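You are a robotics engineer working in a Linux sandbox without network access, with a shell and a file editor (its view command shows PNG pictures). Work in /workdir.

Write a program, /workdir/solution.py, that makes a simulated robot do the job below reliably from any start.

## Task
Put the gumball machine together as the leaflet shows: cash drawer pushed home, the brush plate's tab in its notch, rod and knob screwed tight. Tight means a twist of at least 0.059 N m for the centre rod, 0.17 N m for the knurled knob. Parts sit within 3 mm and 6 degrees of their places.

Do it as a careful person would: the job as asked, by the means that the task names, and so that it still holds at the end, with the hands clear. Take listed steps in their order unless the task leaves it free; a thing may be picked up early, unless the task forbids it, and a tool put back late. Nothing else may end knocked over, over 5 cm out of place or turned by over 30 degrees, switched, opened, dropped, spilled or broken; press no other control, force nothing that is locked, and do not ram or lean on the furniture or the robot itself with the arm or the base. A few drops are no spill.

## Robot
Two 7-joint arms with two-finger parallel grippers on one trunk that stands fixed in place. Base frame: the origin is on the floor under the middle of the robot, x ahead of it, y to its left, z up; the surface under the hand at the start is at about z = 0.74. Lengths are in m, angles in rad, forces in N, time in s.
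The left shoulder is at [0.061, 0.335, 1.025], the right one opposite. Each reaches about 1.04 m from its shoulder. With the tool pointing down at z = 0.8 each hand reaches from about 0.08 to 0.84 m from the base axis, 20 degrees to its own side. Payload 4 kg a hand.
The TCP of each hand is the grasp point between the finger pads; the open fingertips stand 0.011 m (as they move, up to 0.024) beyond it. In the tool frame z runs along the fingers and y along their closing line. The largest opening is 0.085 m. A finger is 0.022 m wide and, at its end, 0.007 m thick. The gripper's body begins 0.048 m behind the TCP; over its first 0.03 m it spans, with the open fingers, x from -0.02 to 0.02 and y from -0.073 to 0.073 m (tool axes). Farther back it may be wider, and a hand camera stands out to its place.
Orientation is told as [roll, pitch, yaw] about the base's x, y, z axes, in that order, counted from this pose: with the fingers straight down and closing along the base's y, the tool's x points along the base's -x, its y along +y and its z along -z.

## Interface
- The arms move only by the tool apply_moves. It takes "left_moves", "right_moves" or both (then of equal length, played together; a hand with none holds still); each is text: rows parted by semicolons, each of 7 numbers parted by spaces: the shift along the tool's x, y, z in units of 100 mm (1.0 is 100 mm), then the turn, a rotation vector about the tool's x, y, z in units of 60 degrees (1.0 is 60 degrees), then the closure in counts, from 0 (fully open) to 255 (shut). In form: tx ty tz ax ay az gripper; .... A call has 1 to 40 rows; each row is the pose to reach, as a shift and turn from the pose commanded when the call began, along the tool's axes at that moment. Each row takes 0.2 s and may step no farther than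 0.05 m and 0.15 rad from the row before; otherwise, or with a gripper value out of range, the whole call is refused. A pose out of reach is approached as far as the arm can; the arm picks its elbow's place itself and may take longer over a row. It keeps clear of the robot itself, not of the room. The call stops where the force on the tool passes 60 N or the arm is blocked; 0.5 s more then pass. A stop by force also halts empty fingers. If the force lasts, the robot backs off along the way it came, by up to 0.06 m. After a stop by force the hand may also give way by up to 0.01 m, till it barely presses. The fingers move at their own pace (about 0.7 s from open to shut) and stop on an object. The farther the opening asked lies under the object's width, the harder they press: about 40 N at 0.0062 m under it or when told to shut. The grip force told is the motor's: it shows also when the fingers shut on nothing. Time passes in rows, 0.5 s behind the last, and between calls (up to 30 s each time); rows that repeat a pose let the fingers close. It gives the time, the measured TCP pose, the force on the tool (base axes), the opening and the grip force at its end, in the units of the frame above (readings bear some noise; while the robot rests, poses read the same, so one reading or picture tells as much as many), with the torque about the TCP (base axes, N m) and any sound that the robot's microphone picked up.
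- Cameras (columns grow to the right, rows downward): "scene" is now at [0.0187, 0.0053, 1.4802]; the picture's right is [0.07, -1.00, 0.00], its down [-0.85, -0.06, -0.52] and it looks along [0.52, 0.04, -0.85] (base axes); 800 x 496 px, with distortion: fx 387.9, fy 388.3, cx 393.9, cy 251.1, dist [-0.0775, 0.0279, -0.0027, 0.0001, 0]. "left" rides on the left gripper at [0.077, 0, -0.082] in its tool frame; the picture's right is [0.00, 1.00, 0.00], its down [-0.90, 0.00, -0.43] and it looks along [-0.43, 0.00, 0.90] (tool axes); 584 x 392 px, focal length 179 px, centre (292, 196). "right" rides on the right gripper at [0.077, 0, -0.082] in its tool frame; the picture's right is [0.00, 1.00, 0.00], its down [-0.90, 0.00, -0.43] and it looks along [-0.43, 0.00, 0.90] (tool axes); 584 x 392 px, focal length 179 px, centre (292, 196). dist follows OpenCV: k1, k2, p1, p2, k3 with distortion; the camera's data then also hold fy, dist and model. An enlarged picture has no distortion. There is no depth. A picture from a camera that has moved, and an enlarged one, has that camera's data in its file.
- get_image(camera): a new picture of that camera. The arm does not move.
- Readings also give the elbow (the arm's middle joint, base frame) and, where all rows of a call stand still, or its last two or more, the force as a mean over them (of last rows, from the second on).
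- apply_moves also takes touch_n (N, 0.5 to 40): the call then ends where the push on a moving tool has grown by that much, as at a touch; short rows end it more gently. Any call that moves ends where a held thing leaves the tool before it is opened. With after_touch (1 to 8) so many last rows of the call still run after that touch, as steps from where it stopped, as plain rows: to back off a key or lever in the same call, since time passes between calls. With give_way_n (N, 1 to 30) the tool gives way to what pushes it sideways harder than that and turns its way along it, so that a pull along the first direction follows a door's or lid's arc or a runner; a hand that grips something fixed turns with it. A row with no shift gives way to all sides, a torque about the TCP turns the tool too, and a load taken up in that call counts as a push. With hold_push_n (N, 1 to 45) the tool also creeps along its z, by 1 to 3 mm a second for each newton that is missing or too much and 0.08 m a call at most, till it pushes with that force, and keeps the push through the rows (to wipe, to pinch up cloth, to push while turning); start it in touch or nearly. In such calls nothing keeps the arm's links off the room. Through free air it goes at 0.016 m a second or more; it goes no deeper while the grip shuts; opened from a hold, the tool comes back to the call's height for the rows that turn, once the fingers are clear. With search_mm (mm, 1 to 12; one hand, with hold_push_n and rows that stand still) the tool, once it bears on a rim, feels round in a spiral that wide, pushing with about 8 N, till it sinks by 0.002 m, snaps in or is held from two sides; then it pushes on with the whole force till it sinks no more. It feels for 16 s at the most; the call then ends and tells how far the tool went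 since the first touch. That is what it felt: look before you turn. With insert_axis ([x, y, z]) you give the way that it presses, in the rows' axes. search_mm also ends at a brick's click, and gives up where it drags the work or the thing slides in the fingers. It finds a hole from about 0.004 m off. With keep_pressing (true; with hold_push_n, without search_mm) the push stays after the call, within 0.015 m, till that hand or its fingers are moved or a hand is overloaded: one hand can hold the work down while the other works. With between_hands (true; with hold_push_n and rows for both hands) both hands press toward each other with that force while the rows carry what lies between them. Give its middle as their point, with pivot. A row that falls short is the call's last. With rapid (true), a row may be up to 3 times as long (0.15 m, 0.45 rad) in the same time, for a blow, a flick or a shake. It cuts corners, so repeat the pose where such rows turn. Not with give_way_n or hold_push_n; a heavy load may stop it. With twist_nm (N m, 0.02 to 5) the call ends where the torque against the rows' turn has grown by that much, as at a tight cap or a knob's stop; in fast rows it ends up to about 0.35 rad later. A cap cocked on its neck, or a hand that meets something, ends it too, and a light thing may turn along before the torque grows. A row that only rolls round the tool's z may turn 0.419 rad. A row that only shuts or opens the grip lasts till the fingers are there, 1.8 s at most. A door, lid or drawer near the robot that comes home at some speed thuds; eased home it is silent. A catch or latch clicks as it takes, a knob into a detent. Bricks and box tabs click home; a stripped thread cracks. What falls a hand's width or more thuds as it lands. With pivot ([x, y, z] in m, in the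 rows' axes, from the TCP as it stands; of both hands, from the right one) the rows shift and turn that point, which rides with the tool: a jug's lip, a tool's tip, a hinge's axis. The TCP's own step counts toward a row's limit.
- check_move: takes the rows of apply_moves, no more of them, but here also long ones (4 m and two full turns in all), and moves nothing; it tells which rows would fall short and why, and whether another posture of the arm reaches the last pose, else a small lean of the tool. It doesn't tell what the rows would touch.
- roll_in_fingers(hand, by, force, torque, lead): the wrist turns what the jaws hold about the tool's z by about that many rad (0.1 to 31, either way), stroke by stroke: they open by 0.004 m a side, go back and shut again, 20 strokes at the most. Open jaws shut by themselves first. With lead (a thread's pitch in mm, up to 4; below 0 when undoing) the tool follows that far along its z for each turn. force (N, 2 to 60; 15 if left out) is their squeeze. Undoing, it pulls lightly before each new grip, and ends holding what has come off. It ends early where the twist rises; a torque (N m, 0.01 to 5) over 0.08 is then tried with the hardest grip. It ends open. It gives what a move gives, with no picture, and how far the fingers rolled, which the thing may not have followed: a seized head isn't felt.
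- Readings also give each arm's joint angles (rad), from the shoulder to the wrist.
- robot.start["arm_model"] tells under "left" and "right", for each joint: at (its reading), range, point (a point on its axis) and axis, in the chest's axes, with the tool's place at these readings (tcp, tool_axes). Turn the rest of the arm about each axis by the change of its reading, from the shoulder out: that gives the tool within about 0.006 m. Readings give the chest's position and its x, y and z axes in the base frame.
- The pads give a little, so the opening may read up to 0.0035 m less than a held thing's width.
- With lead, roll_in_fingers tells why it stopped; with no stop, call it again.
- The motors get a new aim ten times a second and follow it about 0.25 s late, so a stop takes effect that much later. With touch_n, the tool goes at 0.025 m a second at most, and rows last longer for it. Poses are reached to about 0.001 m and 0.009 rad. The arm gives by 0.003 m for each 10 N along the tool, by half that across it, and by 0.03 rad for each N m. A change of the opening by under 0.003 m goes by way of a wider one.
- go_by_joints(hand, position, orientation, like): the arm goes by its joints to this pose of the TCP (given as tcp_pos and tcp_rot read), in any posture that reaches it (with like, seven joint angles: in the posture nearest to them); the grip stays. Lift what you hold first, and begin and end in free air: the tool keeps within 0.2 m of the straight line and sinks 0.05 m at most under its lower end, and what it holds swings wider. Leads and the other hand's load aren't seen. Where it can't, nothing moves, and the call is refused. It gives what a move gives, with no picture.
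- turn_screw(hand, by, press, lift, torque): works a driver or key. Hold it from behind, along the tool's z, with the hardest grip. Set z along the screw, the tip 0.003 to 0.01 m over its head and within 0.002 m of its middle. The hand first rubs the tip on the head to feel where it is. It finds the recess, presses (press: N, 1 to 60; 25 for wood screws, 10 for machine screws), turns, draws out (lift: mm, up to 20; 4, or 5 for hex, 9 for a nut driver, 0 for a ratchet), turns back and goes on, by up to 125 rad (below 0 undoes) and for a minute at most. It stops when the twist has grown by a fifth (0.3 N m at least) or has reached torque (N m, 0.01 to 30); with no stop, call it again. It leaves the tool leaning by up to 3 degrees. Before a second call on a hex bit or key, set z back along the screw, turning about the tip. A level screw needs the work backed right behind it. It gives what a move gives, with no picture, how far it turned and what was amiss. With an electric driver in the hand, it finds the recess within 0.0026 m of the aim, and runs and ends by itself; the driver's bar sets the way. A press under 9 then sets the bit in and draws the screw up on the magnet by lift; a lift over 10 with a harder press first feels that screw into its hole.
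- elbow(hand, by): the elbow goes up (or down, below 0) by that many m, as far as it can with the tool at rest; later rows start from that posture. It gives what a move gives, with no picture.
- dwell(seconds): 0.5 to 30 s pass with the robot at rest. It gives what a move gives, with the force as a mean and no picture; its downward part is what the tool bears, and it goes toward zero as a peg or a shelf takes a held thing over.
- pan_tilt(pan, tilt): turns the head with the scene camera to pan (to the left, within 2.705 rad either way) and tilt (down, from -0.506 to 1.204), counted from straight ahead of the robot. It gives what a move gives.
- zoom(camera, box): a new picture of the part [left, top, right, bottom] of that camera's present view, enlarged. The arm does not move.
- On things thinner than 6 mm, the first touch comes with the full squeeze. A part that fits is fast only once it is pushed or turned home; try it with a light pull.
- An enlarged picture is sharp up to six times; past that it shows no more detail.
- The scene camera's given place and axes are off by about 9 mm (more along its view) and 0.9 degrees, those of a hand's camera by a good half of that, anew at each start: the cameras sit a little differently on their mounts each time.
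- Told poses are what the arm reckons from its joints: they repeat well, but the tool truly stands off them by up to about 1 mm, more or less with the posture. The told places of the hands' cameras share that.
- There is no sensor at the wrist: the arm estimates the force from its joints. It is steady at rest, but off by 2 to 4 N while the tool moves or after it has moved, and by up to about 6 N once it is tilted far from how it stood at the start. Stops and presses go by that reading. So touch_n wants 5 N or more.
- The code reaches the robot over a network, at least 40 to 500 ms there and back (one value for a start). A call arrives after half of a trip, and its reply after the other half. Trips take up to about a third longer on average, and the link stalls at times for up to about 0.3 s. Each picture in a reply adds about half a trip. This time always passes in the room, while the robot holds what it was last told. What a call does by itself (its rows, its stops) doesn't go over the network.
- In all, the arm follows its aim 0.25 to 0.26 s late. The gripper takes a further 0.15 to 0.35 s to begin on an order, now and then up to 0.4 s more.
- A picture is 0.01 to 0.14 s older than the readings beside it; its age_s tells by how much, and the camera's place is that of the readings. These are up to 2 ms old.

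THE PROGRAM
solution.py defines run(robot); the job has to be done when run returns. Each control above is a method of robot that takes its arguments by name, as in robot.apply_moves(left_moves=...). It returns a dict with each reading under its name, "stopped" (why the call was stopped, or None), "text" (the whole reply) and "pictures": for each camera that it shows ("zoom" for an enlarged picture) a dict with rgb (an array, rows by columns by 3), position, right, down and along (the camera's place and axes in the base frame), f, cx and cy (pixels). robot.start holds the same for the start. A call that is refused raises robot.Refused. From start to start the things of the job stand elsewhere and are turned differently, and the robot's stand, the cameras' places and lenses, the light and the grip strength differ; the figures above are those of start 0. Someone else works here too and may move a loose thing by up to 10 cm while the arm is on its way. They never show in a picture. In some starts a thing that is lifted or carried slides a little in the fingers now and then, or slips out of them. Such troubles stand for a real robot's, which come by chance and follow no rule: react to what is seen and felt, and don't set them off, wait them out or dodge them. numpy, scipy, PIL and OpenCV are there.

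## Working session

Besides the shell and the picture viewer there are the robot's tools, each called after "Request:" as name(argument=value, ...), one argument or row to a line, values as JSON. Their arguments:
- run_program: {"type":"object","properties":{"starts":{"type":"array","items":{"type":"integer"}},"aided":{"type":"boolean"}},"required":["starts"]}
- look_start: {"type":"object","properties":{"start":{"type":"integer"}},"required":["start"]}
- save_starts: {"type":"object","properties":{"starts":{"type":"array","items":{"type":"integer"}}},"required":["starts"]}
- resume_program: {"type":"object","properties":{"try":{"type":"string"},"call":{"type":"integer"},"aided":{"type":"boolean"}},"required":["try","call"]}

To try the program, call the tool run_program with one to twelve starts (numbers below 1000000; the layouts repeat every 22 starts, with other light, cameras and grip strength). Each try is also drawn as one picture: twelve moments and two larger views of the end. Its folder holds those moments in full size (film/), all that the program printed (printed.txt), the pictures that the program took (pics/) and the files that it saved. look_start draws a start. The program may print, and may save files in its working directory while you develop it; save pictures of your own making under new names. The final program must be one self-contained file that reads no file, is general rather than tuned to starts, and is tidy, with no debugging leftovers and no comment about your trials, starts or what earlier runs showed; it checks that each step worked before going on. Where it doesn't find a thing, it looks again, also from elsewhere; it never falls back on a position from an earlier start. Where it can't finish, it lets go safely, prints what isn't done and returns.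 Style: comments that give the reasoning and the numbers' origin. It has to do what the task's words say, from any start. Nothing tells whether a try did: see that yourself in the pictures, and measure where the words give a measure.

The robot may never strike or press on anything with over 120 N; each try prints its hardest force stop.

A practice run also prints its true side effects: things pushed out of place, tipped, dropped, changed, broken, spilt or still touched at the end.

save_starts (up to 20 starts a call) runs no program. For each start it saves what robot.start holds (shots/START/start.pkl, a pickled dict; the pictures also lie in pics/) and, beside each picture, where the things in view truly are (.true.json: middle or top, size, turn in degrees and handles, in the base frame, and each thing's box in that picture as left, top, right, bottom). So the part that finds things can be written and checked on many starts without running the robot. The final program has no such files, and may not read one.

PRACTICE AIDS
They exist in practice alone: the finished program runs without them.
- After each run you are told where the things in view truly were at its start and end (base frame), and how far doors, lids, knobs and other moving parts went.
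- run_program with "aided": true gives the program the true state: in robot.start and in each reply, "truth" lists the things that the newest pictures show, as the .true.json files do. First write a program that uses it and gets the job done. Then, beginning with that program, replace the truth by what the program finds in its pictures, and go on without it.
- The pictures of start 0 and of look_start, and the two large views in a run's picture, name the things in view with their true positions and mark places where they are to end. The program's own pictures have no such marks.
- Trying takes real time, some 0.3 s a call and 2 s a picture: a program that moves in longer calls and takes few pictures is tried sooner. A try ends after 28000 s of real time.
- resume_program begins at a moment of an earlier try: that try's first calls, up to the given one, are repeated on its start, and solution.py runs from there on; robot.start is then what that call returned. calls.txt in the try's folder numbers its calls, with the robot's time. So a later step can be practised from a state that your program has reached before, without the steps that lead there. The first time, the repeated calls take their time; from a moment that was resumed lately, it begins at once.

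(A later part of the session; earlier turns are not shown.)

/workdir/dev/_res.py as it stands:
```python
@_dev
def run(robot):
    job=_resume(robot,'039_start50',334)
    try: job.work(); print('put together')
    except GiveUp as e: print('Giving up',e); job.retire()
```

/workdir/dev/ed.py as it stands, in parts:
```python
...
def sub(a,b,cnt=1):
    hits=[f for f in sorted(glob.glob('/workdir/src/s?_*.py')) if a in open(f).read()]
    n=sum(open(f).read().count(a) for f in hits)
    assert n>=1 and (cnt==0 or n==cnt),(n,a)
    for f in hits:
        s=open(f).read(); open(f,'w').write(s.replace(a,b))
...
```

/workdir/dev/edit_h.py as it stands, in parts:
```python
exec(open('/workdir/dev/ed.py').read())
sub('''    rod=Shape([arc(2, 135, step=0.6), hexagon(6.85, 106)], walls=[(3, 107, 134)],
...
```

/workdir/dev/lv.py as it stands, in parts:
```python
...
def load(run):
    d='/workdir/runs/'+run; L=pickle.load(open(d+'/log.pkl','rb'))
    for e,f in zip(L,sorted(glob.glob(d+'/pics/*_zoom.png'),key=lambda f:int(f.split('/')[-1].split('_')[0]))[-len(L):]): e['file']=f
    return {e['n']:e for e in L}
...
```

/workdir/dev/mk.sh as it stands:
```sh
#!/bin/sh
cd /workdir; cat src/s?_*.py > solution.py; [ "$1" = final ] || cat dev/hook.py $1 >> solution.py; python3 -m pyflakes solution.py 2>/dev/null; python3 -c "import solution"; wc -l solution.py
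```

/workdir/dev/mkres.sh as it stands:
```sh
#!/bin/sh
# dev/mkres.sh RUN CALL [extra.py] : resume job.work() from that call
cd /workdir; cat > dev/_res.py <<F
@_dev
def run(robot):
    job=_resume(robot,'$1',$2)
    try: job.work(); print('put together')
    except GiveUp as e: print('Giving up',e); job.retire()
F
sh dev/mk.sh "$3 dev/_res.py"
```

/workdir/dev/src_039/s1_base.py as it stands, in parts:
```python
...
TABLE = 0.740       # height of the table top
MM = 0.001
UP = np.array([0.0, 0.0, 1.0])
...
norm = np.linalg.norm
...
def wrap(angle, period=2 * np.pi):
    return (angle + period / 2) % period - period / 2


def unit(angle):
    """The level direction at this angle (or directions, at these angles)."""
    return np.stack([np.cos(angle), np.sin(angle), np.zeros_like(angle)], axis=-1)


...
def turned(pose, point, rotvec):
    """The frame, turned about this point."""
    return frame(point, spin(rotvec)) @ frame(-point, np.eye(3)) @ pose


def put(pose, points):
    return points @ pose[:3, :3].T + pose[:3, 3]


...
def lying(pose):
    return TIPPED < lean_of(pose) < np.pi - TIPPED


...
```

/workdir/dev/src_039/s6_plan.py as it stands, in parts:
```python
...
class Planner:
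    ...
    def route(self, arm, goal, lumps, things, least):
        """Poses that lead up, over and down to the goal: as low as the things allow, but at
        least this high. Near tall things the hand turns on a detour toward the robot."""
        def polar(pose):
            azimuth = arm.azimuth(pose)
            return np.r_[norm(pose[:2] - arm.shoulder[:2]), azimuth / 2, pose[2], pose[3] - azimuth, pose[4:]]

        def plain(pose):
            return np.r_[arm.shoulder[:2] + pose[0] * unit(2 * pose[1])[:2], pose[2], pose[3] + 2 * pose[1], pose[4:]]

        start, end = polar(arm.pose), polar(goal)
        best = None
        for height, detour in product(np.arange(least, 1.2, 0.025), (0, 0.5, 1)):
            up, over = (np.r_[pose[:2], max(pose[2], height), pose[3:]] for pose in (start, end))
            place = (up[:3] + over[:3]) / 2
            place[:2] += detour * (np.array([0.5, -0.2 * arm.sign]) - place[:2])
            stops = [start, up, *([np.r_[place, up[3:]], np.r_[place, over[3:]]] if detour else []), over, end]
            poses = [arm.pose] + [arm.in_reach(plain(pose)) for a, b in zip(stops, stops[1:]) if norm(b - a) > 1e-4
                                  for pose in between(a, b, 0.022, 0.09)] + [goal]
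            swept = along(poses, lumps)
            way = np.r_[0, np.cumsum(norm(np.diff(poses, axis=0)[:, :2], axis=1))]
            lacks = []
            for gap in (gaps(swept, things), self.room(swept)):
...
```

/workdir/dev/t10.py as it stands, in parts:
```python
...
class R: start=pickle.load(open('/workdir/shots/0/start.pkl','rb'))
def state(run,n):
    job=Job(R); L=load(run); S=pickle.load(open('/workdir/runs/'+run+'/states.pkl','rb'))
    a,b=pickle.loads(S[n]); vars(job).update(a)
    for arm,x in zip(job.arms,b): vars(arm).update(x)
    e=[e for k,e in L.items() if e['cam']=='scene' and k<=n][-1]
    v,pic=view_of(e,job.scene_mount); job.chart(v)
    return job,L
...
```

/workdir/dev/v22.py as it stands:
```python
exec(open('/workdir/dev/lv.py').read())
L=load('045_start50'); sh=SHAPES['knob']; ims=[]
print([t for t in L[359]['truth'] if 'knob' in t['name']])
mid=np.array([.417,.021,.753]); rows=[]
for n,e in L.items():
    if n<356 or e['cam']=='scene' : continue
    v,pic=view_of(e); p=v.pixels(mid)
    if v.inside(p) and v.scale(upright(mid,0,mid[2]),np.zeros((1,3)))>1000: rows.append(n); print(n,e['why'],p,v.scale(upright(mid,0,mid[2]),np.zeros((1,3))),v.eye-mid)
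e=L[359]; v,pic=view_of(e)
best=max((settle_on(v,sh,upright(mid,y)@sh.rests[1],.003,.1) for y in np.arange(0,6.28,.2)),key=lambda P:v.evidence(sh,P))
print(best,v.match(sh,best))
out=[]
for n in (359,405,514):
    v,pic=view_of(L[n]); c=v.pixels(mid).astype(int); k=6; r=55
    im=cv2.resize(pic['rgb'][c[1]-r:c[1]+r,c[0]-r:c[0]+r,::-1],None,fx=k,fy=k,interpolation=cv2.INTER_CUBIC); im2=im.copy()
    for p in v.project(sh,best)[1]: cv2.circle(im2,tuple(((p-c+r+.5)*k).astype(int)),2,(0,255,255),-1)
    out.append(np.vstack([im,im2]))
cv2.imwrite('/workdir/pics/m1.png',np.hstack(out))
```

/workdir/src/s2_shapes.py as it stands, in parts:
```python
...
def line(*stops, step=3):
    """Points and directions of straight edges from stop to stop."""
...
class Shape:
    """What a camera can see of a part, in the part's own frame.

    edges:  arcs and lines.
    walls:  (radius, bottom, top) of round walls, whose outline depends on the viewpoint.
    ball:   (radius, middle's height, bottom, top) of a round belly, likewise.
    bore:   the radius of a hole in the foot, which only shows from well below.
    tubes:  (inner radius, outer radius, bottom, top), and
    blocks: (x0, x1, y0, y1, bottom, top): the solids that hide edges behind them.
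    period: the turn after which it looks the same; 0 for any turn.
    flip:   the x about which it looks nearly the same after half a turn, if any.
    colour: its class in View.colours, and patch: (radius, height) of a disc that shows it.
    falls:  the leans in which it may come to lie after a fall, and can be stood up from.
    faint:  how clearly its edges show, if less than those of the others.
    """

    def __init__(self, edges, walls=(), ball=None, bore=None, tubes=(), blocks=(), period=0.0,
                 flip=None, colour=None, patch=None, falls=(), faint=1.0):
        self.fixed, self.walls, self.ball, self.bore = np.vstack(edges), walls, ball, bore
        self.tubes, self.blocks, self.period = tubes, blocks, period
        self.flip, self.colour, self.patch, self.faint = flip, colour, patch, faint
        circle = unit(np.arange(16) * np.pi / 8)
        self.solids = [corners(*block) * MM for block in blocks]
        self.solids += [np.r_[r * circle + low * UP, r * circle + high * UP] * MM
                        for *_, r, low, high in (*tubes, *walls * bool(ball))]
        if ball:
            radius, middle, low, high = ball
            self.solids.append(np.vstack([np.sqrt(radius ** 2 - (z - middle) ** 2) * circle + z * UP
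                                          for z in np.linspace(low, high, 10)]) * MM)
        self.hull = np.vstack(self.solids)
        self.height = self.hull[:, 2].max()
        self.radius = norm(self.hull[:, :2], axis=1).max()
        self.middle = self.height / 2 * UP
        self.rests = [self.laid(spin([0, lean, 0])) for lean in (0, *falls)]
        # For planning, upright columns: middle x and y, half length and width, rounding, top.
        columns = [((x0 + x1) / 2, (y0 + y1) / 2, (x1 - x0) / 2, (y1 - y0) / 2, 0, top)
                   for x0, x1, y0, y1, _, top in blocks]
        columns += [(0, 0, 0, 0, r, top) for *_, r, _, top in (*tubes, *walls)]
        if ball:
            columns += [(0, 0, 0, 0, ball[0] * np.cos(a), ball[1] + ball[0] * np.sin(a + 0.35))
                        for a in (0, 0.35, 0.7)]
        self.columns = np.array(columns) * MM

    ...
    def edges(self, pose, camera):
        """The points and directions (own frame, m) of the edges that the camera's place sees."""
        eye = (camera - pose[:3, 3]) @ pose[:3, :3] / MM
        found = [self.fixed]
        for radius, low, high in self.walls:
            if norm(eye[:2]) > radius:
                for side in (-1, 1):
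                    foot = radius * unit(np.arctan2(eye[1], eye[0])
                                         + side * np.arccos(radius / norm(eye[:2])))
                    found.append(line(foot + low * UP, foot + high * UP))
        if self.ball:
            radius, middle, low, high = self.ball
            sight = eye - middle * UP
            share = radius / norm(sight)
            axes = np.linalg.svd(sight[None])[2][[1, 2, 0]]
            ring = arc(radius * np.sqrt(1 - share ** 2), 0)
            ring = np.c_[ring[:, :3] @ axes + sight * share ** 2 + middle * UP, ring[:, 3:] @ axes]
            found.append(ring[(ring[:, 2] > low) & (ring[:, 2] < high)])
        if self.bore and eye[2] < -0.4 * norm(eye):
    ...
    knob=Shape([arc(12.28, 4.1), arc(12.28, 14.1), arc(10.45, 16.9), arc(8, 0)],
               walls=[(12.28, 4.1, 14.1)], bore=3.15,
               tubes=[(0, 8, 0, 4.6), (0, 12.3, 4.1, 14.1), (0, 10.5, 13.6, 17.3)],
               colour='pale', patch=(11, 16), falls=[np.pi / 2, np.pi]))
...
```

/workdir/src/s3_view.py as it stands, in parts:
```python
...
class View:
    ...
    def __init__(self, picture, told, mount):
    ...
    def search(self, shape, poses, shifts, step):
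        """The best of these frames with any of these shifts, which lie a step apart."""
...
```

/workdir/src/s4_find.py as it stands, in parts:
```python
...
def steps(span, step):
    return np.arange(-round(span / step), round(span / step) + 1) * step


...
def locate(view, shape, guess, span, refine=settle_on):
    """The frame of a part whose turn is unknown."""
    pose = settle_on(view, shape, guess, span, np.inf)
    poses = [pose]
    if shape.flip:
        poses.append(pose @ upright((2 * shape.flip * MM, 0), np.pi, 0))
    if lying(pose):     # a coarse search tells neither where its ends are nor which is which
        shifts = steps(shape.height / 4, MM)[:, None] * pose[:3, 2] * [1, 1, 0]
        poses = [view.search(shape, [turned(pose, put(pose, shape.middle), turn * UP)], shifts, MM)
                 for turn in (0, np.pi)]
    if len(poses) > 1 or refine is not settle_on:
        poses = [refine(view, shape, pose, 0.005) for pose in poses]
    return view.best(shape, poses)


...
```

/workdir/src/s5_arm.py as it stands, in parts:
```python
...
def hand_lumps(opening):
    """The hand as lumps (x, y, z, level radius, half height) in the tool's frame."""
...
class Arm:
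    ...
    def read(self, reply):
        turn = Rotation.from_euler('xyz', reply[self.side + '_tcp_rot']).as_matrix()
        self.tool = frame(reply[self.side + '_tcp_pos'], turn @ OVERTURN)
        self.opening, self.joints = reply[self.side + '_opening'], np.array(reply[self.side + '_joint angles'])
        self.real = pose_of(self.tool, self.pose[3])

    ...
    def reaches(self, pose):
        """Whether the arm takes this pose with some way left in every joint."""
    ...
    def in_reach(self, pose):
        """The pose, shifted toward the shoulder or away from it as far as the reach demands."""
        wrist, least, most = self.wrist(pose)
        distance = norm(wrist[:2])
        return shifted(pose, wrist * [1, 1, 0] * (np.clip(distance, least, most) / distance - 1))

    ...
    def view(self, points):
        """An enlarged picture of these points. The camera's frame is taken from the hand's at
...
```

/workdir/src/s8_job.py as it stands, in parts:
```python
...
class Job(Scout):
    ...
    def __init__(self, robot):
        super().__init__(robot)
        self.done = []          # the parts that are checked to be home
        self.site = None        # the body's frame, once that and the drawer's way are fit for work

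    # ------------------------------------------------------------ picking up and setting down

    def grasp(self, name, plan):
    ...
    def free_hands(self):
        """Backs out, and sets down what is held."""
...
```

```bash
cd /workdir; cat dev/lv.py; time python3 dev/v22.py 2>&1 | tail -30
```

```text
import pickle,sys,time,glob,json
for f in sorted(glob.glob('/workdir/src/s?_*.py')): exec(open(f).read())
exec(open('/workdir/dev/vt.py').read().split("np.set_printoptions")[1].join(["np.set_printoptions",""]))
def load(run):
    d='/workdir/runs/'+run; L=pickle.load(open(d+'/log.pkl','rb'))
    for e,f in zip(L,sorted(glob.glob(d+'/pics/*_zoom.png'),key=lambda f:int(f.split('/')[-1].split('_')[0]))[-len(L):]): e['file']=f
    return {e['n']:e for e in L}
def view_of(e,mount=None):
    pic=dict(e['pic']); pic['rgb']=cv2.imread(e['file'])[:,:,::-1].copy()
    if 'told' in e:
        v=View(pic,e['told'],e['mount'] if mount is None else mount); v.hidden=v.blind=v.outline(e['tool'],finger_solids(e['opening']))
    else: v=View(pic,camera_of(pic),np.zeros(6) if mount is None else mount)
    return v,pic
def truths(e): return {t['name'].split()[-1]:t for t in e['truth'] or []}
if __name__=='__main__' and sys.argv[0].endswith('lv.py'):
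    L=load(sys.argv[1]); ims=[]
    for n in map(int,sys.argv[3:]):
        e=L[n]; v,pic=view_of(e)
        im=drawv(v,pic,[((MOUNTED if m else SHAPES)[nm],T) for nm,m,T in e.get('fits',[])]); cv2.putText(im,'%d %s'%(n,e.get('why','')),(5,15),0,.5,(255,255,255)); ims.append(im)
    mosaic(ims,int(sys.argv[2]),size=(584,392))
[{'name': 'knurled knob', 'centre': [0.417, 0.021, 0.753], 'size': [0.025, 0.025, 0.018], 'yaw': 14.0, 'tilt': 90, 'foot_top_z': [0.735, 0.77]}]
359 measure_fallen [287.672 202.524] 3114.202875186071 [-0.036  0.003  0.29 ]
370 measure_fallen [288.511 202.049] 3110.835981520008 [-0.036  0.002  0.291]
405 measure_fallen [286.601 203.463] 3099.9841668967897 [-0.036  0.002  0.29 ]
431 measure_fallen [287.931 204.442] 3099.1864556282776 [-0.036  0.002  0.29 ]
514 measure_fallen [288.008 203.901] 3095.3687111439003 [-0.036  0.002  0.29 ]
[[-0.    -0.976 -0.217  0.416]
 [ 0.    -0.217  0.976  0.01 ]
 [-1.     0.     0.     0.752]
 [ 0.     0.     0.     1.   ]] (np.float64(0.4799498888035317), np.float64(1.0))
real	0m1.614s
user	0m1.721s
sys	0m0.071s
```

View /workdir/pics/m1.png

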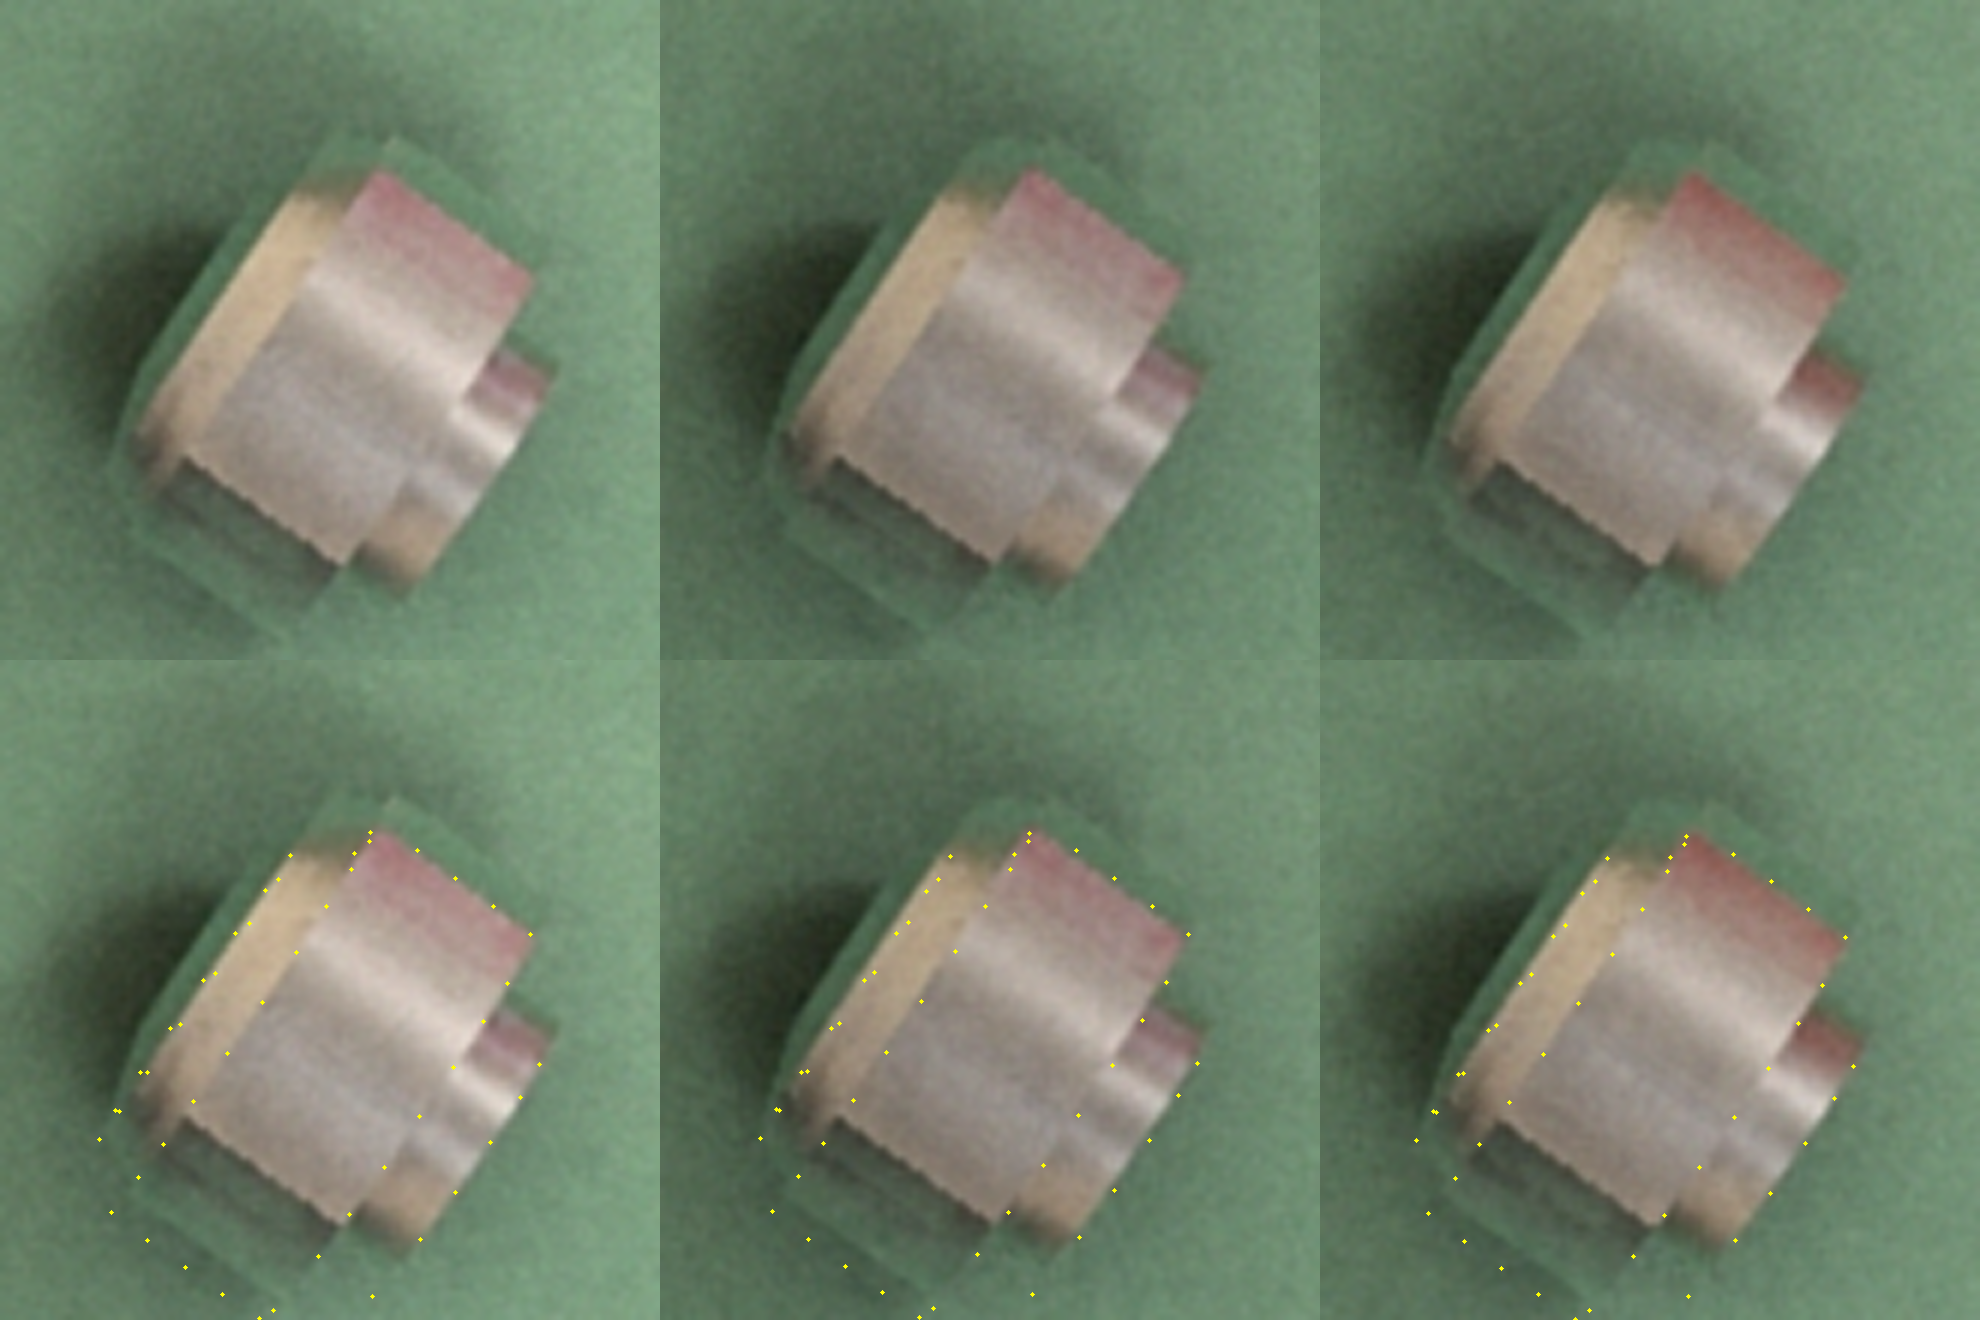

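```bash
cd /workdir; cat dev/ed.py; cat > /tmp/e.py <<'E'
exec(open('/workdir/dev/ed.py').read())
sub('''    ball:   (radius, middle's height, bottom, top) of a round belly, likewise.
''','''    ball:   (radius, middle's height, bottom, top) of a round belly, likewise.
    chrome: the polished walls of a round part that may come to lie on its side.
''')
sub('''    def __init__(self, edges, walls=(), ball=None, bore=None, tubes=(), blocks=(), period=0.0,
                 flip=None, colour=None, patch=None, falls=(), faint=1.0):
        self.fixed, self.walls, self.ball, self.bore = np.vstack(edges), walls, ball, bore
        self.tubes, self.blocks, self.period = tubes, blocks, period
''','''    def __init__(self, edges, walls=(), ball=None, chrome=(), bore=None, tubes=(), blocks=(),
                 period=0.0, flip=None, colour=None, patch=None, falls=(), faint=1.0):
        self.fixed, self.walls, self.ball, self.chrome = np.vstack(edges), walls, ball, chrome
        self.bore, self.tubes, self.blocks, self.period = bore, tubes, blocks, period
''')
sub('''        found = [self.fixed]
        for radius, low, high in self.walls:
            if norm(eye[:2]) > radius:
                for side in (-1, 1):
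                    foot = radius * unit(np.arctan2(eye[1], eye[0])
                                         + side * np.arccos(radius / norm(eye[:2])))
                    found.append(line(foot + low * UP, foot + high * UP))
''','''        found, facing = [self.fixed], np.arctan2(eye[1], eye[0])
        walls = [(np.arccos(wall[0] / norm(eye[:2])), *wall) for wall in self.walls if norm(eye[:2]) > wall[0]]
        if self.chrome and lying(pose):
            # Such a wall only shows where it mirrors what is above the table: for 45 degrees on both
            # sides of the direction halfway between the eye's and straight up.
            facing += wrap(np.arctan2(pose[2, 1], pose[2, 0]) - facing) / 2
            walls = [(np.pi / 4, *wall) for wall in self.chrome]
            found = [self.fixed[abs(wrap(np.arctan2(self.fixed[:, 1], self.fixed[:, 0]) - facing)) < np.pi / 4]]
        for (half, radius, low, high), side in product(walls, (-1, 1)):
            foot = radius * unit(facing + side * half)
            found.append(line(foot + low * UP, foot + high * UP))
''')
sub('''               walls=[(12.28, 4.1, 14.1)], bore=3.15,
''','''               walls=[(12.28, 4.1, 14.1)], chrome=[(12.28, 4.1, 14.1), (8, 0, 4.1)], bore=3.15,
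''')
E
cp -r src dev/src_046; python3 /tmp/e.py; python3 dev/v22.py | tail -5;  python3 dev/v23.py 045_start50 356 knob 590
```

```text
import glob
def sub(a,b,cnt=1):
    hits=[f for f in sorted(glob.glob('/workdir/src/s?_*.py')) if a in open(f).read()]
    n=sum(open(f).read().count(a) for f in hits)
    assert n>=1 and (cnt==0 or n==cnt),(n,a)
    for f in hits:
        s=open(f).read(); open(f,'w').write(s.replace(a,b))
def cut(a,b,new):
    """replace from a up to (not including) b"""
    hits=[f for f in sorted(glob.glob('/workdir/src/s?_*.py')) if a in open(f).read()]
    assert len(hits)==1,(hits,a); s=open(hits[0]).read(); assert s.count(a)==1,a; i=s.index(a); j=s.index(b,i+1) if b else len(s)
    open(hits[0],'w').write(s[:i]+new+s[j:])
514 measure_fallen [288.008 203.901] 3095.3687111439003 [-0.036  0.002  0.29 ]
[[-0.    -0.972 -0.237  0.418]
 [ 0.    -0.237  0.972  0.01 ]
 [-1.     0.     0.     0.752]
 [ 0.     0.     0.     1.   ]] (np.float64(0.5766646973097648), np.float64(1.0))
356 scene guesses [(array([416.4,  19. ]), 90, np.float64(0.34)), (array([419.5,  15.7]), 0, np.float64(0.28))]
359 fallen [412.7  17.6 752.3] axis [-0.96, -0.28, 0.0] m 0.39/1.00 bare 1.00 
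362 right guesses [(array([412.6,  20.6]), 90, np.float64(0.41)), (array([413.7,  16.7]), 0, np.float64(0.31))]
365 fallen [562.3  25.5 752.3] axis [-0.79, -0.62, 0.0] m 0.27/0.16 bare 1.00 
367 scene guesses [(array([417.3,  22.5]), 0, np.float64(0.35)), (array([418.5,  20.2]), 90, np.float64(0.28))]
370 fallen [412.8  17.6 752.3] axis [-0.96, -0.27, 0.0] m 0.37/1.00 bare 1.00 
373 fallen [568.9  24.5 748.6] axis [0.0, 0.0, -1.0] m 0.44/0.16 bare 1.00 
376 right guesses [(array([536.3,  58.1]), 90, np.float64(0.55)), (array([537. ,  66.5]), 0, np.float64(0.41)), (array([412.5,  20.2]), 90, np.float64(0.34))]
379 fallen [542.3  54.5 752.3] axis [0.78, 0.63, 0.0] m 0.17/0.13 bare 0.97 
382 fallen [530.6  68.4 752.3] axis [0.79, 0.61, 0.0] m 0.24/0.13 bare 0.94 
385 right guesses [(array([417.3,  21.3]), 90, np.float64(0.47)), (array([415.5,  21.7]), 0, np.float64(0.38))]
388 right guesses [(array([854.2, 216.2]), 90, np.float64(0.41))]
391 fallen [ 849.2 -172.4  752.3] axis [-0.14, -0.99, 0.0] m 0.35/1.00 bare 0.62 
394 fallen [854.7 208.  752.3] axis [-0.99, 0.1, 0.0] m 0.23/1.00 bare 0.48 
397 right guesses [(array([ 836.2, -226. ]), 90, np.float64(0.31))]
400 fallen [ 891.3 -213.6  752.3] axis [0.03, -1.0, 0.0] m 0.15/1.00 bare 0.89 
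402 scene guesses [(array([417.6,  22.4]), 0, np.float64(0.33)), (array([417.1,  19.6]), 90, np.float64(0.32))]
405 fallen [412.3  18.  752.3] axis [-0.96, -0.29, 0.0] m 0.45/1.00 bare 1.00 ACCEPT
408 fallen [ 929.5 -234.3  752.3] axis [-0.44, -0.9, 0.0] m 0.19/1.00 bare 0.43 
411 right guesses [(array([ 839.5, -171.9]), 90, np.float64(0.5)), (array([ 825.2, -284.2]), 90, np.float64(0.37)), (array([ 850.1, -175.6]), 180, np.float64(0.34))]
414 fallen [ 846.6 -175.3  752.3] axis [0.03, 1.0, 0.0] m 0.30/1.00 bare 0.64 
417 fallen [ 840.2 -390.9  752.3] axis [0.49, 0.87, 0.0] m 0.22/1.00 bare 0.56 
420 fallen [ 839.  -235.6  752.3] axis [-0.51, 0.86, 0.0] m 0.18/1.00 bare 0.51 
423 right guesses [(array([ 828.2, -236.4]), 90, np.float64(0.35)), (array([ 831.7, -338.8]), 90, np.float64(0.34))]
426 fallen [ 906.8 -215.2  752.3] axis [-0.11, -0.99, 0.0] m 0.11/1.00 bare 0.88 
428 scene guesses [(array([417.7,  22.6]), 0, np.float64(0.33)), (array([418.7,  19.5]), 90, np.float64(0.33)), (array([420.2,  21.7]), 180, np.float64(0.32))]
431 fallen [416.2  18.9 752.3] axis [-0.23, 0.97, 0.0] m 0.57/1.00 bare 1.00 ACCEPT
434 fallen [ 927.  -230.1  752.3] axis [-0.45, -0.89, 0.0] m 0.22/1.00 bare 0.52 
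437 right guesses [(array([ 839.6, -177.9]), 90, np.float64(0.56)), (array([ 851.5, -170. ]), 180, np.float64(0.39)), (array([ 852. , -152.9]), 0, np.float64(0.38))]
440 fallen [ 851.3 -236.4  752.3] axis [0.04, -1.0, 0.0] m 0.30/1.00 bare 0.42 
443 fallen [ 858.4 -174.9  752.3] axis [-0.05, -1.0, 0.0] m 0.28/1.00 bare 0.50 
446 right guesses [(array([ 847.5, -174.1]), 90, np.float64(0.31)), (array([ 828.2, -236.3]), 90, np.float64(0.3))]
449 right guesses [(array([854.2, 215.3]), 90, np.float64(0.42))]
452 fallen [855.2 209.5 752.3] axis [-1.0, 0.04, 0.0] m 0.24/1.00 bare 0.47 
455 right guesses []
458 right guesses [(array([416.3,  20.9]), 90, np.float64(0.43)), (array([415.6,  22. ]), 0, np.float64(0.42))]
462 left guesses [(array([824.7, 512.5]), 90, np.float64(0.36)), (array([842.9,  87.4]), 90, np.float64(0.29))]
465 fallen [830.8 520.9 752.3] axis [0.87, -0.49, 0.0] m 0.19/1.00 bare 0.03 
469 fallen [1031.4  347.3  752.3] axis [0.54, -0.84, 0.0] m 0.27/1.00 bare 0.01 
472 right guesses [(array([412.5,  20.5]), 90, np.float64(0.36)), (array([411.2,  22.4]), 0, np.float64(0.33))]
475 fallen [541.9  61.3 748.7] axis [0.0, 0.0, 1.0] m 0.23/0.08 bare 0.95 
478 fallen [533.5  71.  748.7] axis [0.0, 0.0, 1.0] m 0.05/0.03 bare 0.99 
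482 left guesses [(array([562.1, 144.3]), 180, np.float64(0.47)), (array([562.7, 144.8]), 0, np.float64(0.46)), (array([825.8, 359.3]), 90, np.float64(0.31))]
485 fallen [559.2 144.6 748.6] axis [0.0, 0.0, -1.0] m 0.26/0.17 bare 0.68 
488 fallen [565.9 142.7 748.7] axis [0.0, 0.0, 1.0] m 0.21/0.10 bare 0.60 
491 left guesses [(array([604.7, 153.5]), 90, np.float64(0.43)), (array([528. , 142.8]), 90, np.float64(0.37))]
494 fallen [605.8 146.2 752.3] axis [-0.75, -0.67, 0.0] m -0.01/0.13 bare 1.00 
497 left guesses [(array([912.6, 324.6]), 90, np.float64(0.45)), (array([822.5, 362.7]), 90, np.float64(0.43)), (array([914.4, 325.5]), 0, np.float64(0.42))]
500 fallen [917.6 344.  752.3] axis [-0.1, 0.99, 0.0] m 0.29/1.00 bare 0.00 
503 fallen [855.1 341.8 752.3] axis [-0.02, 1.0, 0.0] m 0.26/1.00 bare 0.58 
506 left guesses [(array([714.6, 278.5]), 180, np.float64(0.3))]
509 fallen [721.8 293.2 752.3] axis [0.89, -0.45, 0.0] m 0.00/1.00 bare 1.00 
511 scene guesses [(array([417.8,  22.6]), 0, np.float64(0.33)), (array([418.8,  19.4]), 90, np.float64(0.31)), (array([420.1,  21.6]), 180, np.float64(0.3))]
514 fallen [416.2  18.8 752.3] axis [-0.24, 0.97, 0.0] m 0.59/1.00 bare 1.00 ACCEPT
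517 fallen [ 916.6 -238.1  752.3] axis [-0.06, -1.0, 0.0] m 0.23/1.00 bare 0.42 
520 right guesses [(array([ 838.8, -178. ]), 90, np.float64(0.38)), (array([ 850.9, -174.7]), 180, np.float64(0.36)), (array([ 828.9, -284.3]), 90, np.float64(0.31))]
523 fallen [ 853.3 -236.6  752.3] axis [-0.0, -1.0, 0.0] m 0.29/1.00 bare 0.42 
526 fallen [ 864.7 -175.8  752.3] axis [0.05, 1.0, 0.0] m 0.24/1.00 bare 0.42 
529 right guesses []
532 fallen [ 904.2 -214.7  752.3] axis [-0.07, -1.0, 0.0] m 0.11/1.00 bare 0.91 
535 right guesses [(array([853.6, 221.1]), 90, np.float64(0.32))]
538 right guesses []
541 right guesses [(array([416.9,  20.9]), 90, np.float64(0.43)), (array([415.4,  22. ]), 0, np.float64(0.41))]
545 left guesses [(array([825.2, 515.7]), 90, np.float64(0.3))]
548 fallen [830.2 521.9 752.3] axis [0.92, -0.38, 0.0] m 0.19/1.00 bare 0.01 
551 left guesses [(array([417.1,  19.9]), 90, np.float64(0.41)), (array([416.6,  21.9]), 0, np.float64(0.34))]
554 left guesses [(array([824.9, 358.7]), 90, np.float64(0.31)), (array([560.4, 150.9]), 0, np.float64(0.3)), (array([558.8, 150. ]), 180, np.float64(0.29))]
557 fallen [841.4 356.6 752.3] axis [-0.09, -1.0, 0.0] m 0.22/1.00 bare 0.52 
560 fallen [564.1 152.5 752.3] axis [-0.58, 0.82, 0.0] m 0.46/0.35 bare 0.86 
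563 left guesses [(array([524.9, 136.1]), 90, np.float64(0.54)), (array([605.6, 152.9]), 90, np.float64(0.33))]
566 fallen [603.  148.2 752.3] axis [-0.75, -0.66, 0.0] m 0.04/0.13 bare 1.00 
569 fallen [540.4 123.8 748.6] axis [0.0, 0.0, -1.0] m 0.29/0.09 bare 1.00 
572 left guesses [(array([914.1, 325.1]), 0, np.float64(0.44)), (array([822.4, 362.2]), 90, np.float64(0.43)), (array([912.5, 323.7]), 90, np.float64(0.41))]
575 fallen [920.5 344.6 752.3] axis [-0.12, 0.99, 0.0] m 0.28/1.00 bare 0.00 
578 fallen [866.1 343.4 752.3] axis [0.02, 1.0, 0.0] m 0.29/1.00 bare 0.56 
581 left guesses [(array([714.7, 280. ]), 0, np.float64(0.31))]
584 fallen [713.  279.1 752.3] axis [-0.29, -0.96, 0.0] m 0.03/1.00 bare 1.00 
```

```bash
cd /workdir; cat > /tmp/e.py <<'E'
exec(open('/workdir/dev/ed.py').read())
sub('''    if lying(pose):     # a coarse search tells neither where its ends are nor which is which
        shifts = steps(shape.height / 4, MM)[:, None] * pose[:3, 2] * [1, 1, 0]
        poses = [view.search(shape, [turned(pose, put(pose, shape.middle), turn * UP)], shifts, MM)
                 for turn in (0, np.pi)]
''','''    if lying(pose):     # a coarse search can't tell its ends from each other, or from its sides
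        poses = [turned(pose, put(pose, shape.middle), quarters * np.pi / 2 * UP) for quarters in range(4)]
        poses = [view.search(shape, [pose], steps(shape.height / 4, MM)[:, None] * pose[:3, 2] * [1, 1, 0], MM)
                 for pose in poses]
''')
E
python3 /tmp/e.py; time python3 dev/v23.py 045_start50 356 knob 590 | grep -v guesses | grep "ACCEPT\| 41[0-9]\|\[41"; grep -n "knob" runs/039_start50/printed.txt | head -20; sed -n 1,14p runs/045_start50/printed.txt
```

```text
359 fallen [416.4  18.8 752.3] axis [-0.24, 0.97, 0.0] m 0.58/1.00 bare 1.00 ACCEPT
370 fallen [416.3  18.7 752.3] axis [-0.24, 0.97, 0.0] m 0.60/1.00 bare 1.00 ACCEPT
405 fallen [416.1  19.1 752.3] axis [-0.24, 0.97, 0.0] m 0.57/1.00 bare 1.00 ACCEPT
431 fallen [416.2  18.9 752.3] axis [-0.23, 0.97, 0.0] m 0.57/1.00 bare 1.00 ACCEPT
514 fallen [416.2  18.8 752.3] axis [-0.24, 0.97, 0.0] m 0.59/1.00 bare 1.00 ACCEPT
11:[38 100s]   measure knob m 0.48/1.00 lean 0.0 err [  3.   -3.  -15.7] tt0
14:[79 203s] scene [ -4.7   1.2  -8.4  20.9  -5.  -11.7] | body [ 0.1 -0.6  0. ] y-0.4 rod [-0.5 -0.4  0. ] y-0.6 block [-0.5 -0.4  0. ] y-0.6 lid [-2.2  0.3  0. ] wheel [-1.2 -2.   0. ] drawer [-0.8 -1.1  0. ] y-0.9 ring [-0.6  0.2  0. ] plate [-2.  -1.5  0. ] y-1.2 globe [-0.1 -0.1  0. ] knob [-0.2  0.1  0. ]
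122:[322 868s] GRASP knob left h -0.69 t 0.00 cost 0.00
123:[326 877s]   grasp knob m 0.70/1.00 lean 0.0 err [-0.3 -0.2  0. ] tt0
125:Trying again: the knob has slipped out of the fingers.
126:[330 884s] DOUBT knob dropped from [440.   21.5 774.8]
127:[337 900s]   measure_fallen knob m 0.71/1.00 lean 180.0 err [-1.8 -2.5 17.3] tt180
128:[337 900s]   fallen knob None true [393.  13. 749.] 180
129:[337 900s]   inspected knob False 
130:[337 900s]   inspected knob False 
131:[337 900s]   inspected knob False 
132:[337 900s] HUNT knob
133:[340 903s]   measure_fallen knob m 0.16/1.00 lean 90.0 err [26.4  3.1 12.3] tt180
134:[340 903s]   fallen knob None true [393.  13. 749.] 180
135:[340 903s]   inspected knob False 
136:[346 910s]   measure_fallen knob m 0.91/0.41 lean 86.2 err [142.1  39.8  12.4] tt180
137:[346 910s]   fallen knob mid [541.8  58.2 752.9] lean 86.2 true [393.  13. 749.] 180
138:[346 910s] ASIDE knob
139:Trying again: no hand can take the knob to a free place.
140:[346 910s] DOUBT knob 
[338 901s]   measure_fallen knob m 0.69/1.00 lean 180.0 err [-1.8 -2.4 17.3] tt180
[338 901s]   fallen knob mid [391.2  10.6 748.6] lean 180.0 true [393.  13. 749.] 180
[338 901s] ASIDE knob
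[338 901s] GRASP knob left h 0.42 t 0.92 cost 2.20
[343 917s]   grasp knob m 0.65/1.00 lean 180.0 err [ 0.5  0.1 17.3] tt180
[346 925s]   opening 24.8
[350 934s]   look_in_hand knob m 0.17/0.84 lean 90.0 err [ 1.7 -7.9 17.9] tt90
[350 934s]   look_in_hand knob m 0.51/0.81 lean 90.0 err [  2.5 -10.8  17.9] tt90
[350 934s]   held: grip point at [-3.3 -0.  22.1] lean 90.0
[352 938s]   lowered short 0.3 off [-0.4 -0.3] F [1.6 0.1 2.5]
[354 942s] DOUBT knob dropped from [422.1  11.6 752.3]
[359 956s]   measure_fallen knob m 0.37/1.00 lean 90.0 err [-33.4   1.8  17.3] tt90
[359 956s]   fallen knob None true [417.  21. 753.] 90
[359 956s]   inspected knob False 
real	0m26.943s
user	0m27.006s
sys	0m0.117s
```

```bash
cd /workdir; sh dev/mkres.sh 039_start50 334
```

```text
2317 solution.py
```

Request:
resume_program(
  try="039_start50",
  call=334,
  aided=true,
)

```text
start 50: the program ran to its end; ended at 1245 s after 74 calls; force stops 0; side effects: none; picture: runs/046_start50/film.png
truly, at the start (base frame, m): gumball machine body middle [0.587, 0.094, 0.797], turned 130.0 degrees; cash drawer middle [0.495, -0.078, 0.752], turned -94.0 degrees; dispensing wheel middle [0.43, 0.186, 0.753], turned -152.0 degrees; brush plate middle [0.478, 0.374, 0.747], turned 45.0 degrees; machine globe middle [0.615, 0.326, 0.796], turned 77.0 degrees; top ring middle [0.758, -0.088, 0.746], turned 52.0 degrees; machine lid middle [0.736, -0.326, 0.753], turned -155.0 degrees; centre rod middle [0.603, -0.101, 0.819], turned -98.0 degrees; knurled knob middle [0.44, 0.021, 0.749], turned -173.0 degrees; peg block middle [0.603, -0.101, 0.753], turned -98.0 degrees
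truly, at the end (base frame, m): gumball machine body middle [0.587, 0.094, 0.797], turned 130.0 degrees; cash drawer middle [0.567, 0.108, 0.764], turned 130.0 degrees; dispensing wheel middle [0.582, 0.09, 0.831], turned -149.0 degrees; brush plate middle [0.585, 0.091, 0.836], turned 130.0 degrees; machine globe middle [0.582, 0.089, 0.89], turned 53.0 degrees; machine lid middle [0.582, 0.089, 0.958], turned -75.0 degrees; centre rod middle [0.582, 0.09, 0.912], turned -106.0 degrees; knurled knob middle [0.582, 0.09, 0.98], turned -140.0 degrees; gumball refill carton middle [0.88, -0.315, 0.89], turned -91.0 degrees; toffee carton middle [0.88, 0.425, 0.89], turned -93.0 degrees
 m 0.70/1.00 lean 180.0 err [-2.1 -2.5 17.3] tt180
[338 900s]   fallen knob mid [390.9  10.5 748.6] lean 180.0 true [393.  13. 749.] 180
[338 900s] ASIDE knob
[338 900s] GRASP knob left h 0.42 t 0.92 cost 2.20
[343 917s]   grasp knob m 0.60/1.00 lean 180.0 err [ 0.7  0.  17.3] tt180
[346 923s]   opening 24.8
[350 933s]   look_in_hand knob m 0.57/1.00 lean 90.1 err [ 2.1 -7.6 16.5] tt90
[350 933s]   look_in_hand knob m 0.61/1.00 lean 90.1 err [ 1.9 -6.2 16.5] tt90
[350 933s]   held: grip point at [-7.3 -0.1 24.9] lean 90.1
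[352 937s]   lowered short -0.4 off [-0.4 -0.2] F [ 2.  -0.4  1.8]
[354 940s] DOUBT knob dropped from [422.1  11.6 752.3]
[355 942s]   JOINTS left [0.99, 1.14, 0.32, 0.53, 0.03, 2.06, 0.55] elbow [0.2739, 0.0119, 1.1989]
Trying again: the left arm was stopped: it fell short.
Trying again: the left arm was stopped: it fell short.
[362 956s]   measure_fallen knob m 0.57/1.00 lean 90.0 err [  1.3 -10.5  17.3] tt90
[362 956s]   fallen knob mid [417.3  14.9 752.3] lean 90.0 true [418.  17. 753.] 90
[362 956s] ASIDE knob
[362 956s] GRASP knob right h 1.81 t -0.65 cost 1.70
[366 964s]   grasp knob m 0.52/1.00 lean 90.0 err [  1.1 -10.1  17.3] tt90
[369 970s]   opening 24.3
[373 982s]   look_in_hand knob m 0.25/0.69 lean 0.1 err [ 0.  -0.3 -1.3] tt0
[373 982s]   look_in_hand knob m 0.52/0.72 lean 0.1 err [ 1.   0.1 -1.3] tt0
[373 982s]   held: grip point at [-5.8 -0.8 23.7] lean 0.1
[375 986s]   lowered short -0.9 off [-0.2 -0. ] F [ 1.1 -1.6  2.9]
[377 989s] DOUBT knob dropped from [420.   0. 740.]
[382 1003s]   measure_fallen knob m 0.65/1.00 lean 0.0 err [-0.1  0.   0. ] tt0
[382 1003s]   fallen knob mid [418.9   0.  748.7] lean 0.0 true [419.   0. 749.] 0
[382 1003s] GRASP knob left h -0.75 t 0.00 cost 0.00
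[386 1008s]   grasp knob m 0.71/1.00 lean 0.0 err [ 0.  -0.7  0. ] tt0
[389 1015s]   opening 24.8
[393 1022s]   look_in_hand knob m 0.51/0.52 lean 0.1 err [ 0.   0.  -0.4] tt0
[393 1022s]   look_in_hand knob m 0.58/0.52 lean 0.1 err [ 0.2 -0.1 -0.4] tt0
[393 1022s]   held: grip point at [-0.1  0.  19.1] lean 0.1
[395 1024s]   sight lid m 0.83/1.00 lean 0.0 err [ 0.1 -0.2  0. ] tt0
[397 1027s]   lowered short -0.1 off [0.4 0.4] F [ 1.8 -1.7  2. ]
[398 1088s]   rolled (13.998, False) z 262.7
[399 1150s]   rolled (13.998, False) z 262.1
[400 1225s]   rolled (10.158, True) z 260.9
[401 1238s]   rolled (0.017, True) z 260.9
[405 1242s]   sits_right knob m 0.67/1.00 lean 0.0 err [ 0.4 -0.3  0. ] tt0
put together
[406 1245s] END real 892s cpu 6s
```

```bash
cd /workdir; grep -n "^35[2-9]\|^36[0-2]" runs/046_start50/calls.txt | cut -c1-260; tail -30 src/s8_job.py
```

```text
352:352 932.7 s zoom
353:353 934.3 s apply_moves
354:354 936.7 s apply_moves
355:355 937.9 s apply_moves
356:356 939.5 s apply_moves
357:357 941.6 s apply_moves
358:358 942.8 s apply_moves
359:359 943.8 s apply_moves
360:360 949.1 s apply_moves
361:361 949.2 s zoom
362:362 955.4 s apply_moves
                    self.park()
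                    return
                self.step()
            except (Setback, self.robot.Refused) as setback:
                print(f'Trying again: {setback}.')
                if getattr(setback, 'lost', None):
                    self.doubt(setback.lost, setback.dropped)
                setbacks += 1
                if setbacks > SETBACKS:
                    break
        raise GiveUp('too many steps have failed')

    def retire(self):
        """Sets down what is held and takes the hands away, as far as that is possible."""
        for _ in range(3):
            with suppress(Setback, self.robot.Refused):
                self.free_hands()
                self.park()
                return
        print('The hands could not be cleared.')


def run(robot):
    job = Job(robot)
    try:
        job.work()
        print('The gumball machine is put together.')
    except GiveUp as reason:
        print(f'Giving up: {reason}. Not done: {", ".join(ORDER[len(job.done):])}.')
        job.retire()
```

```bash
cd /workdir; cat > /tmp/e.py <<'E'
exec(open('/workdir/dev/ed.py').read())
sub('''        start, end = polar(arm.pose), polar(goal)
''','''        def raised(pose, height):
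            """Up there the wrist may not bend far enough, so an empty hand gives up some tilt."""
            poses = [np.r_[pose[:2], max(pose[2], height), pose[3], share * pose[4:]] for share in (1, 0.5, 0)]
            return next((pose for pose in poses if arm.load or arm.reaches(arm.in_reach(plain(pose)))), poses[0])

        start, end = polar(arm.pose), polar(goal)
''')
sub('''            up, over = (np.r_[pose[:2], max(pose[2], height), pose[3:]] for pose in (start, end))
''','''            up, over = raised(start, height), raised(end, height)
''')
sub('''            except (Setback, self.robot.Refused) as setback:
                print(f'Trying again: {setback}.')
''','''            except self.failures as setback:
                print(f'Trying again: {setback}.')
''')
sub('''            with suppress(Setback, self.robot.Refused):
                self.free_hands()
''','''            with suppress(*self.failures):
                self.free_hands()
''')
sub('''        self.site = None        # the body's frame, once that and the drawer's way are fit for work
''','''        self.site = None        # the body's frame, once that and the drawer's way are fit for work
        # A picture with nothing to fit in it makes the numerics fail; that too calls for a new look.
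        self.failures = (Setback, robot.Refused, ValueError, cv2.error)
''')
E
python3 /tmp/e.py
cat > /tmp/t.py <<'E'
exec(open('/workdir/dev/t10.py').read().split("if sys.argv[0].endswith('t10.py')")[0])
R.Refused=RuntimeError
np.set_printoptions(precision=2,suppress=True)
job,L=state('046_start50',355); arm=job.arms[0]; print(arm.pose,arm.load)
job,L=state('046_start50',355); S=pickle.load(open('/workdir/runs/046_start50/states.pkl','rb')); print(sorted(S)[15:25])
P=job.planner.route(arm,arm.parking,hand_lumps(arm.opening),job.things,TABLE+.19)
for p in P: print(p,arm.reaches(p))
E
python3 /tmp/t.py 2>&1 | tail -50
```

```text
[ 0.44 -0.04  0.83 -1.32 -0.65 -0.  ] None
[350, 351, 352, 353, 354, 355, 356, 357, 358, 359]
[ 0.44 -0.04  0.85 -1.32 -0.58 -0.  ] True
[ 0.44 -0.04  0.87 -1.32 -0.52 -0.  ] True
[ 0.44 -0.04  0.89 -1.32 -0.45 -0.  ] True
[ 0.44 -0.04  0.91 -1.32 -0.39 -0.  ] True
[ 0.44 -0.04  0.93 -1.32 -0.32 -0.  ] True
[ 0.45 -0.03  0.94 -1.26 -0.28 -0.  ] True
[ 0.47 -0.02  0.96 -1.2  -0.23 -0.  ] True
[ 0.48 -0.01  0.97 -1.14 -0.19 -0.  ] True
[ 0.49  0.    0.98 -1.09 -0.15 -0.  ] True
[ 0.51  0.01  1.   -1.03 -0.1  -0.  ] True
[ 0.52  0.03  1.01 -0.97 -0.06 -0.  ] True
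[ 0.53  0.04  1.02 -0.92 -0.01 -0.  ] True
[ 0.55  0.06  1.04 -0.86  0.03 -0.  ] True
[ 0.56  0.07  1.05 -0.8   0.08 -0.  ] True
[ 0.57  0.09  1.06 -0.74  0.12 -0.  ] True
[ 0.58  0.1   1.08 -0.69  0.17 -0.  ] True
[ 0.59  0.12  1.09 -0.63  0.21 -0.  ] True
[ 0.6   0.13  1.11 -0.57  0.25 -0.  ] True
[ 0.61  0.15  1.12 -0.52  0.3  -0.  ] True
[ 0.62  0.17  1.13 -0.46  0.34 -0.  ] True
[ 0.63  0.19  1.15 -0.4   0.39 -0.  ] True
[ 0.64  0.2   1.16 -0.34  0.43 -0.  ] True
[ 0.64  0.22  1.17 -0.29  0.48 -0.  ] True
[ 0.65  0.24  1.19 -0.23  0.52 -0.  ] True
[ 0.66  0.26  1.2  -0.17  0.57 -0.  ] True
[ 0.66  0.28  1.21 -0.11  0.61 -0.  ] True
[ 0.67  0.3   1.23 -0.06  0.66 -0.  ] True
[0.67 0.32 1.24 0.   0.7  0.  ] True
[0.67 0.32 1.24 0.   0.7  0.  ] True
```

```bash
cd /workdir; sh dev/mk.sh
```

```text
2319 solution.py
```

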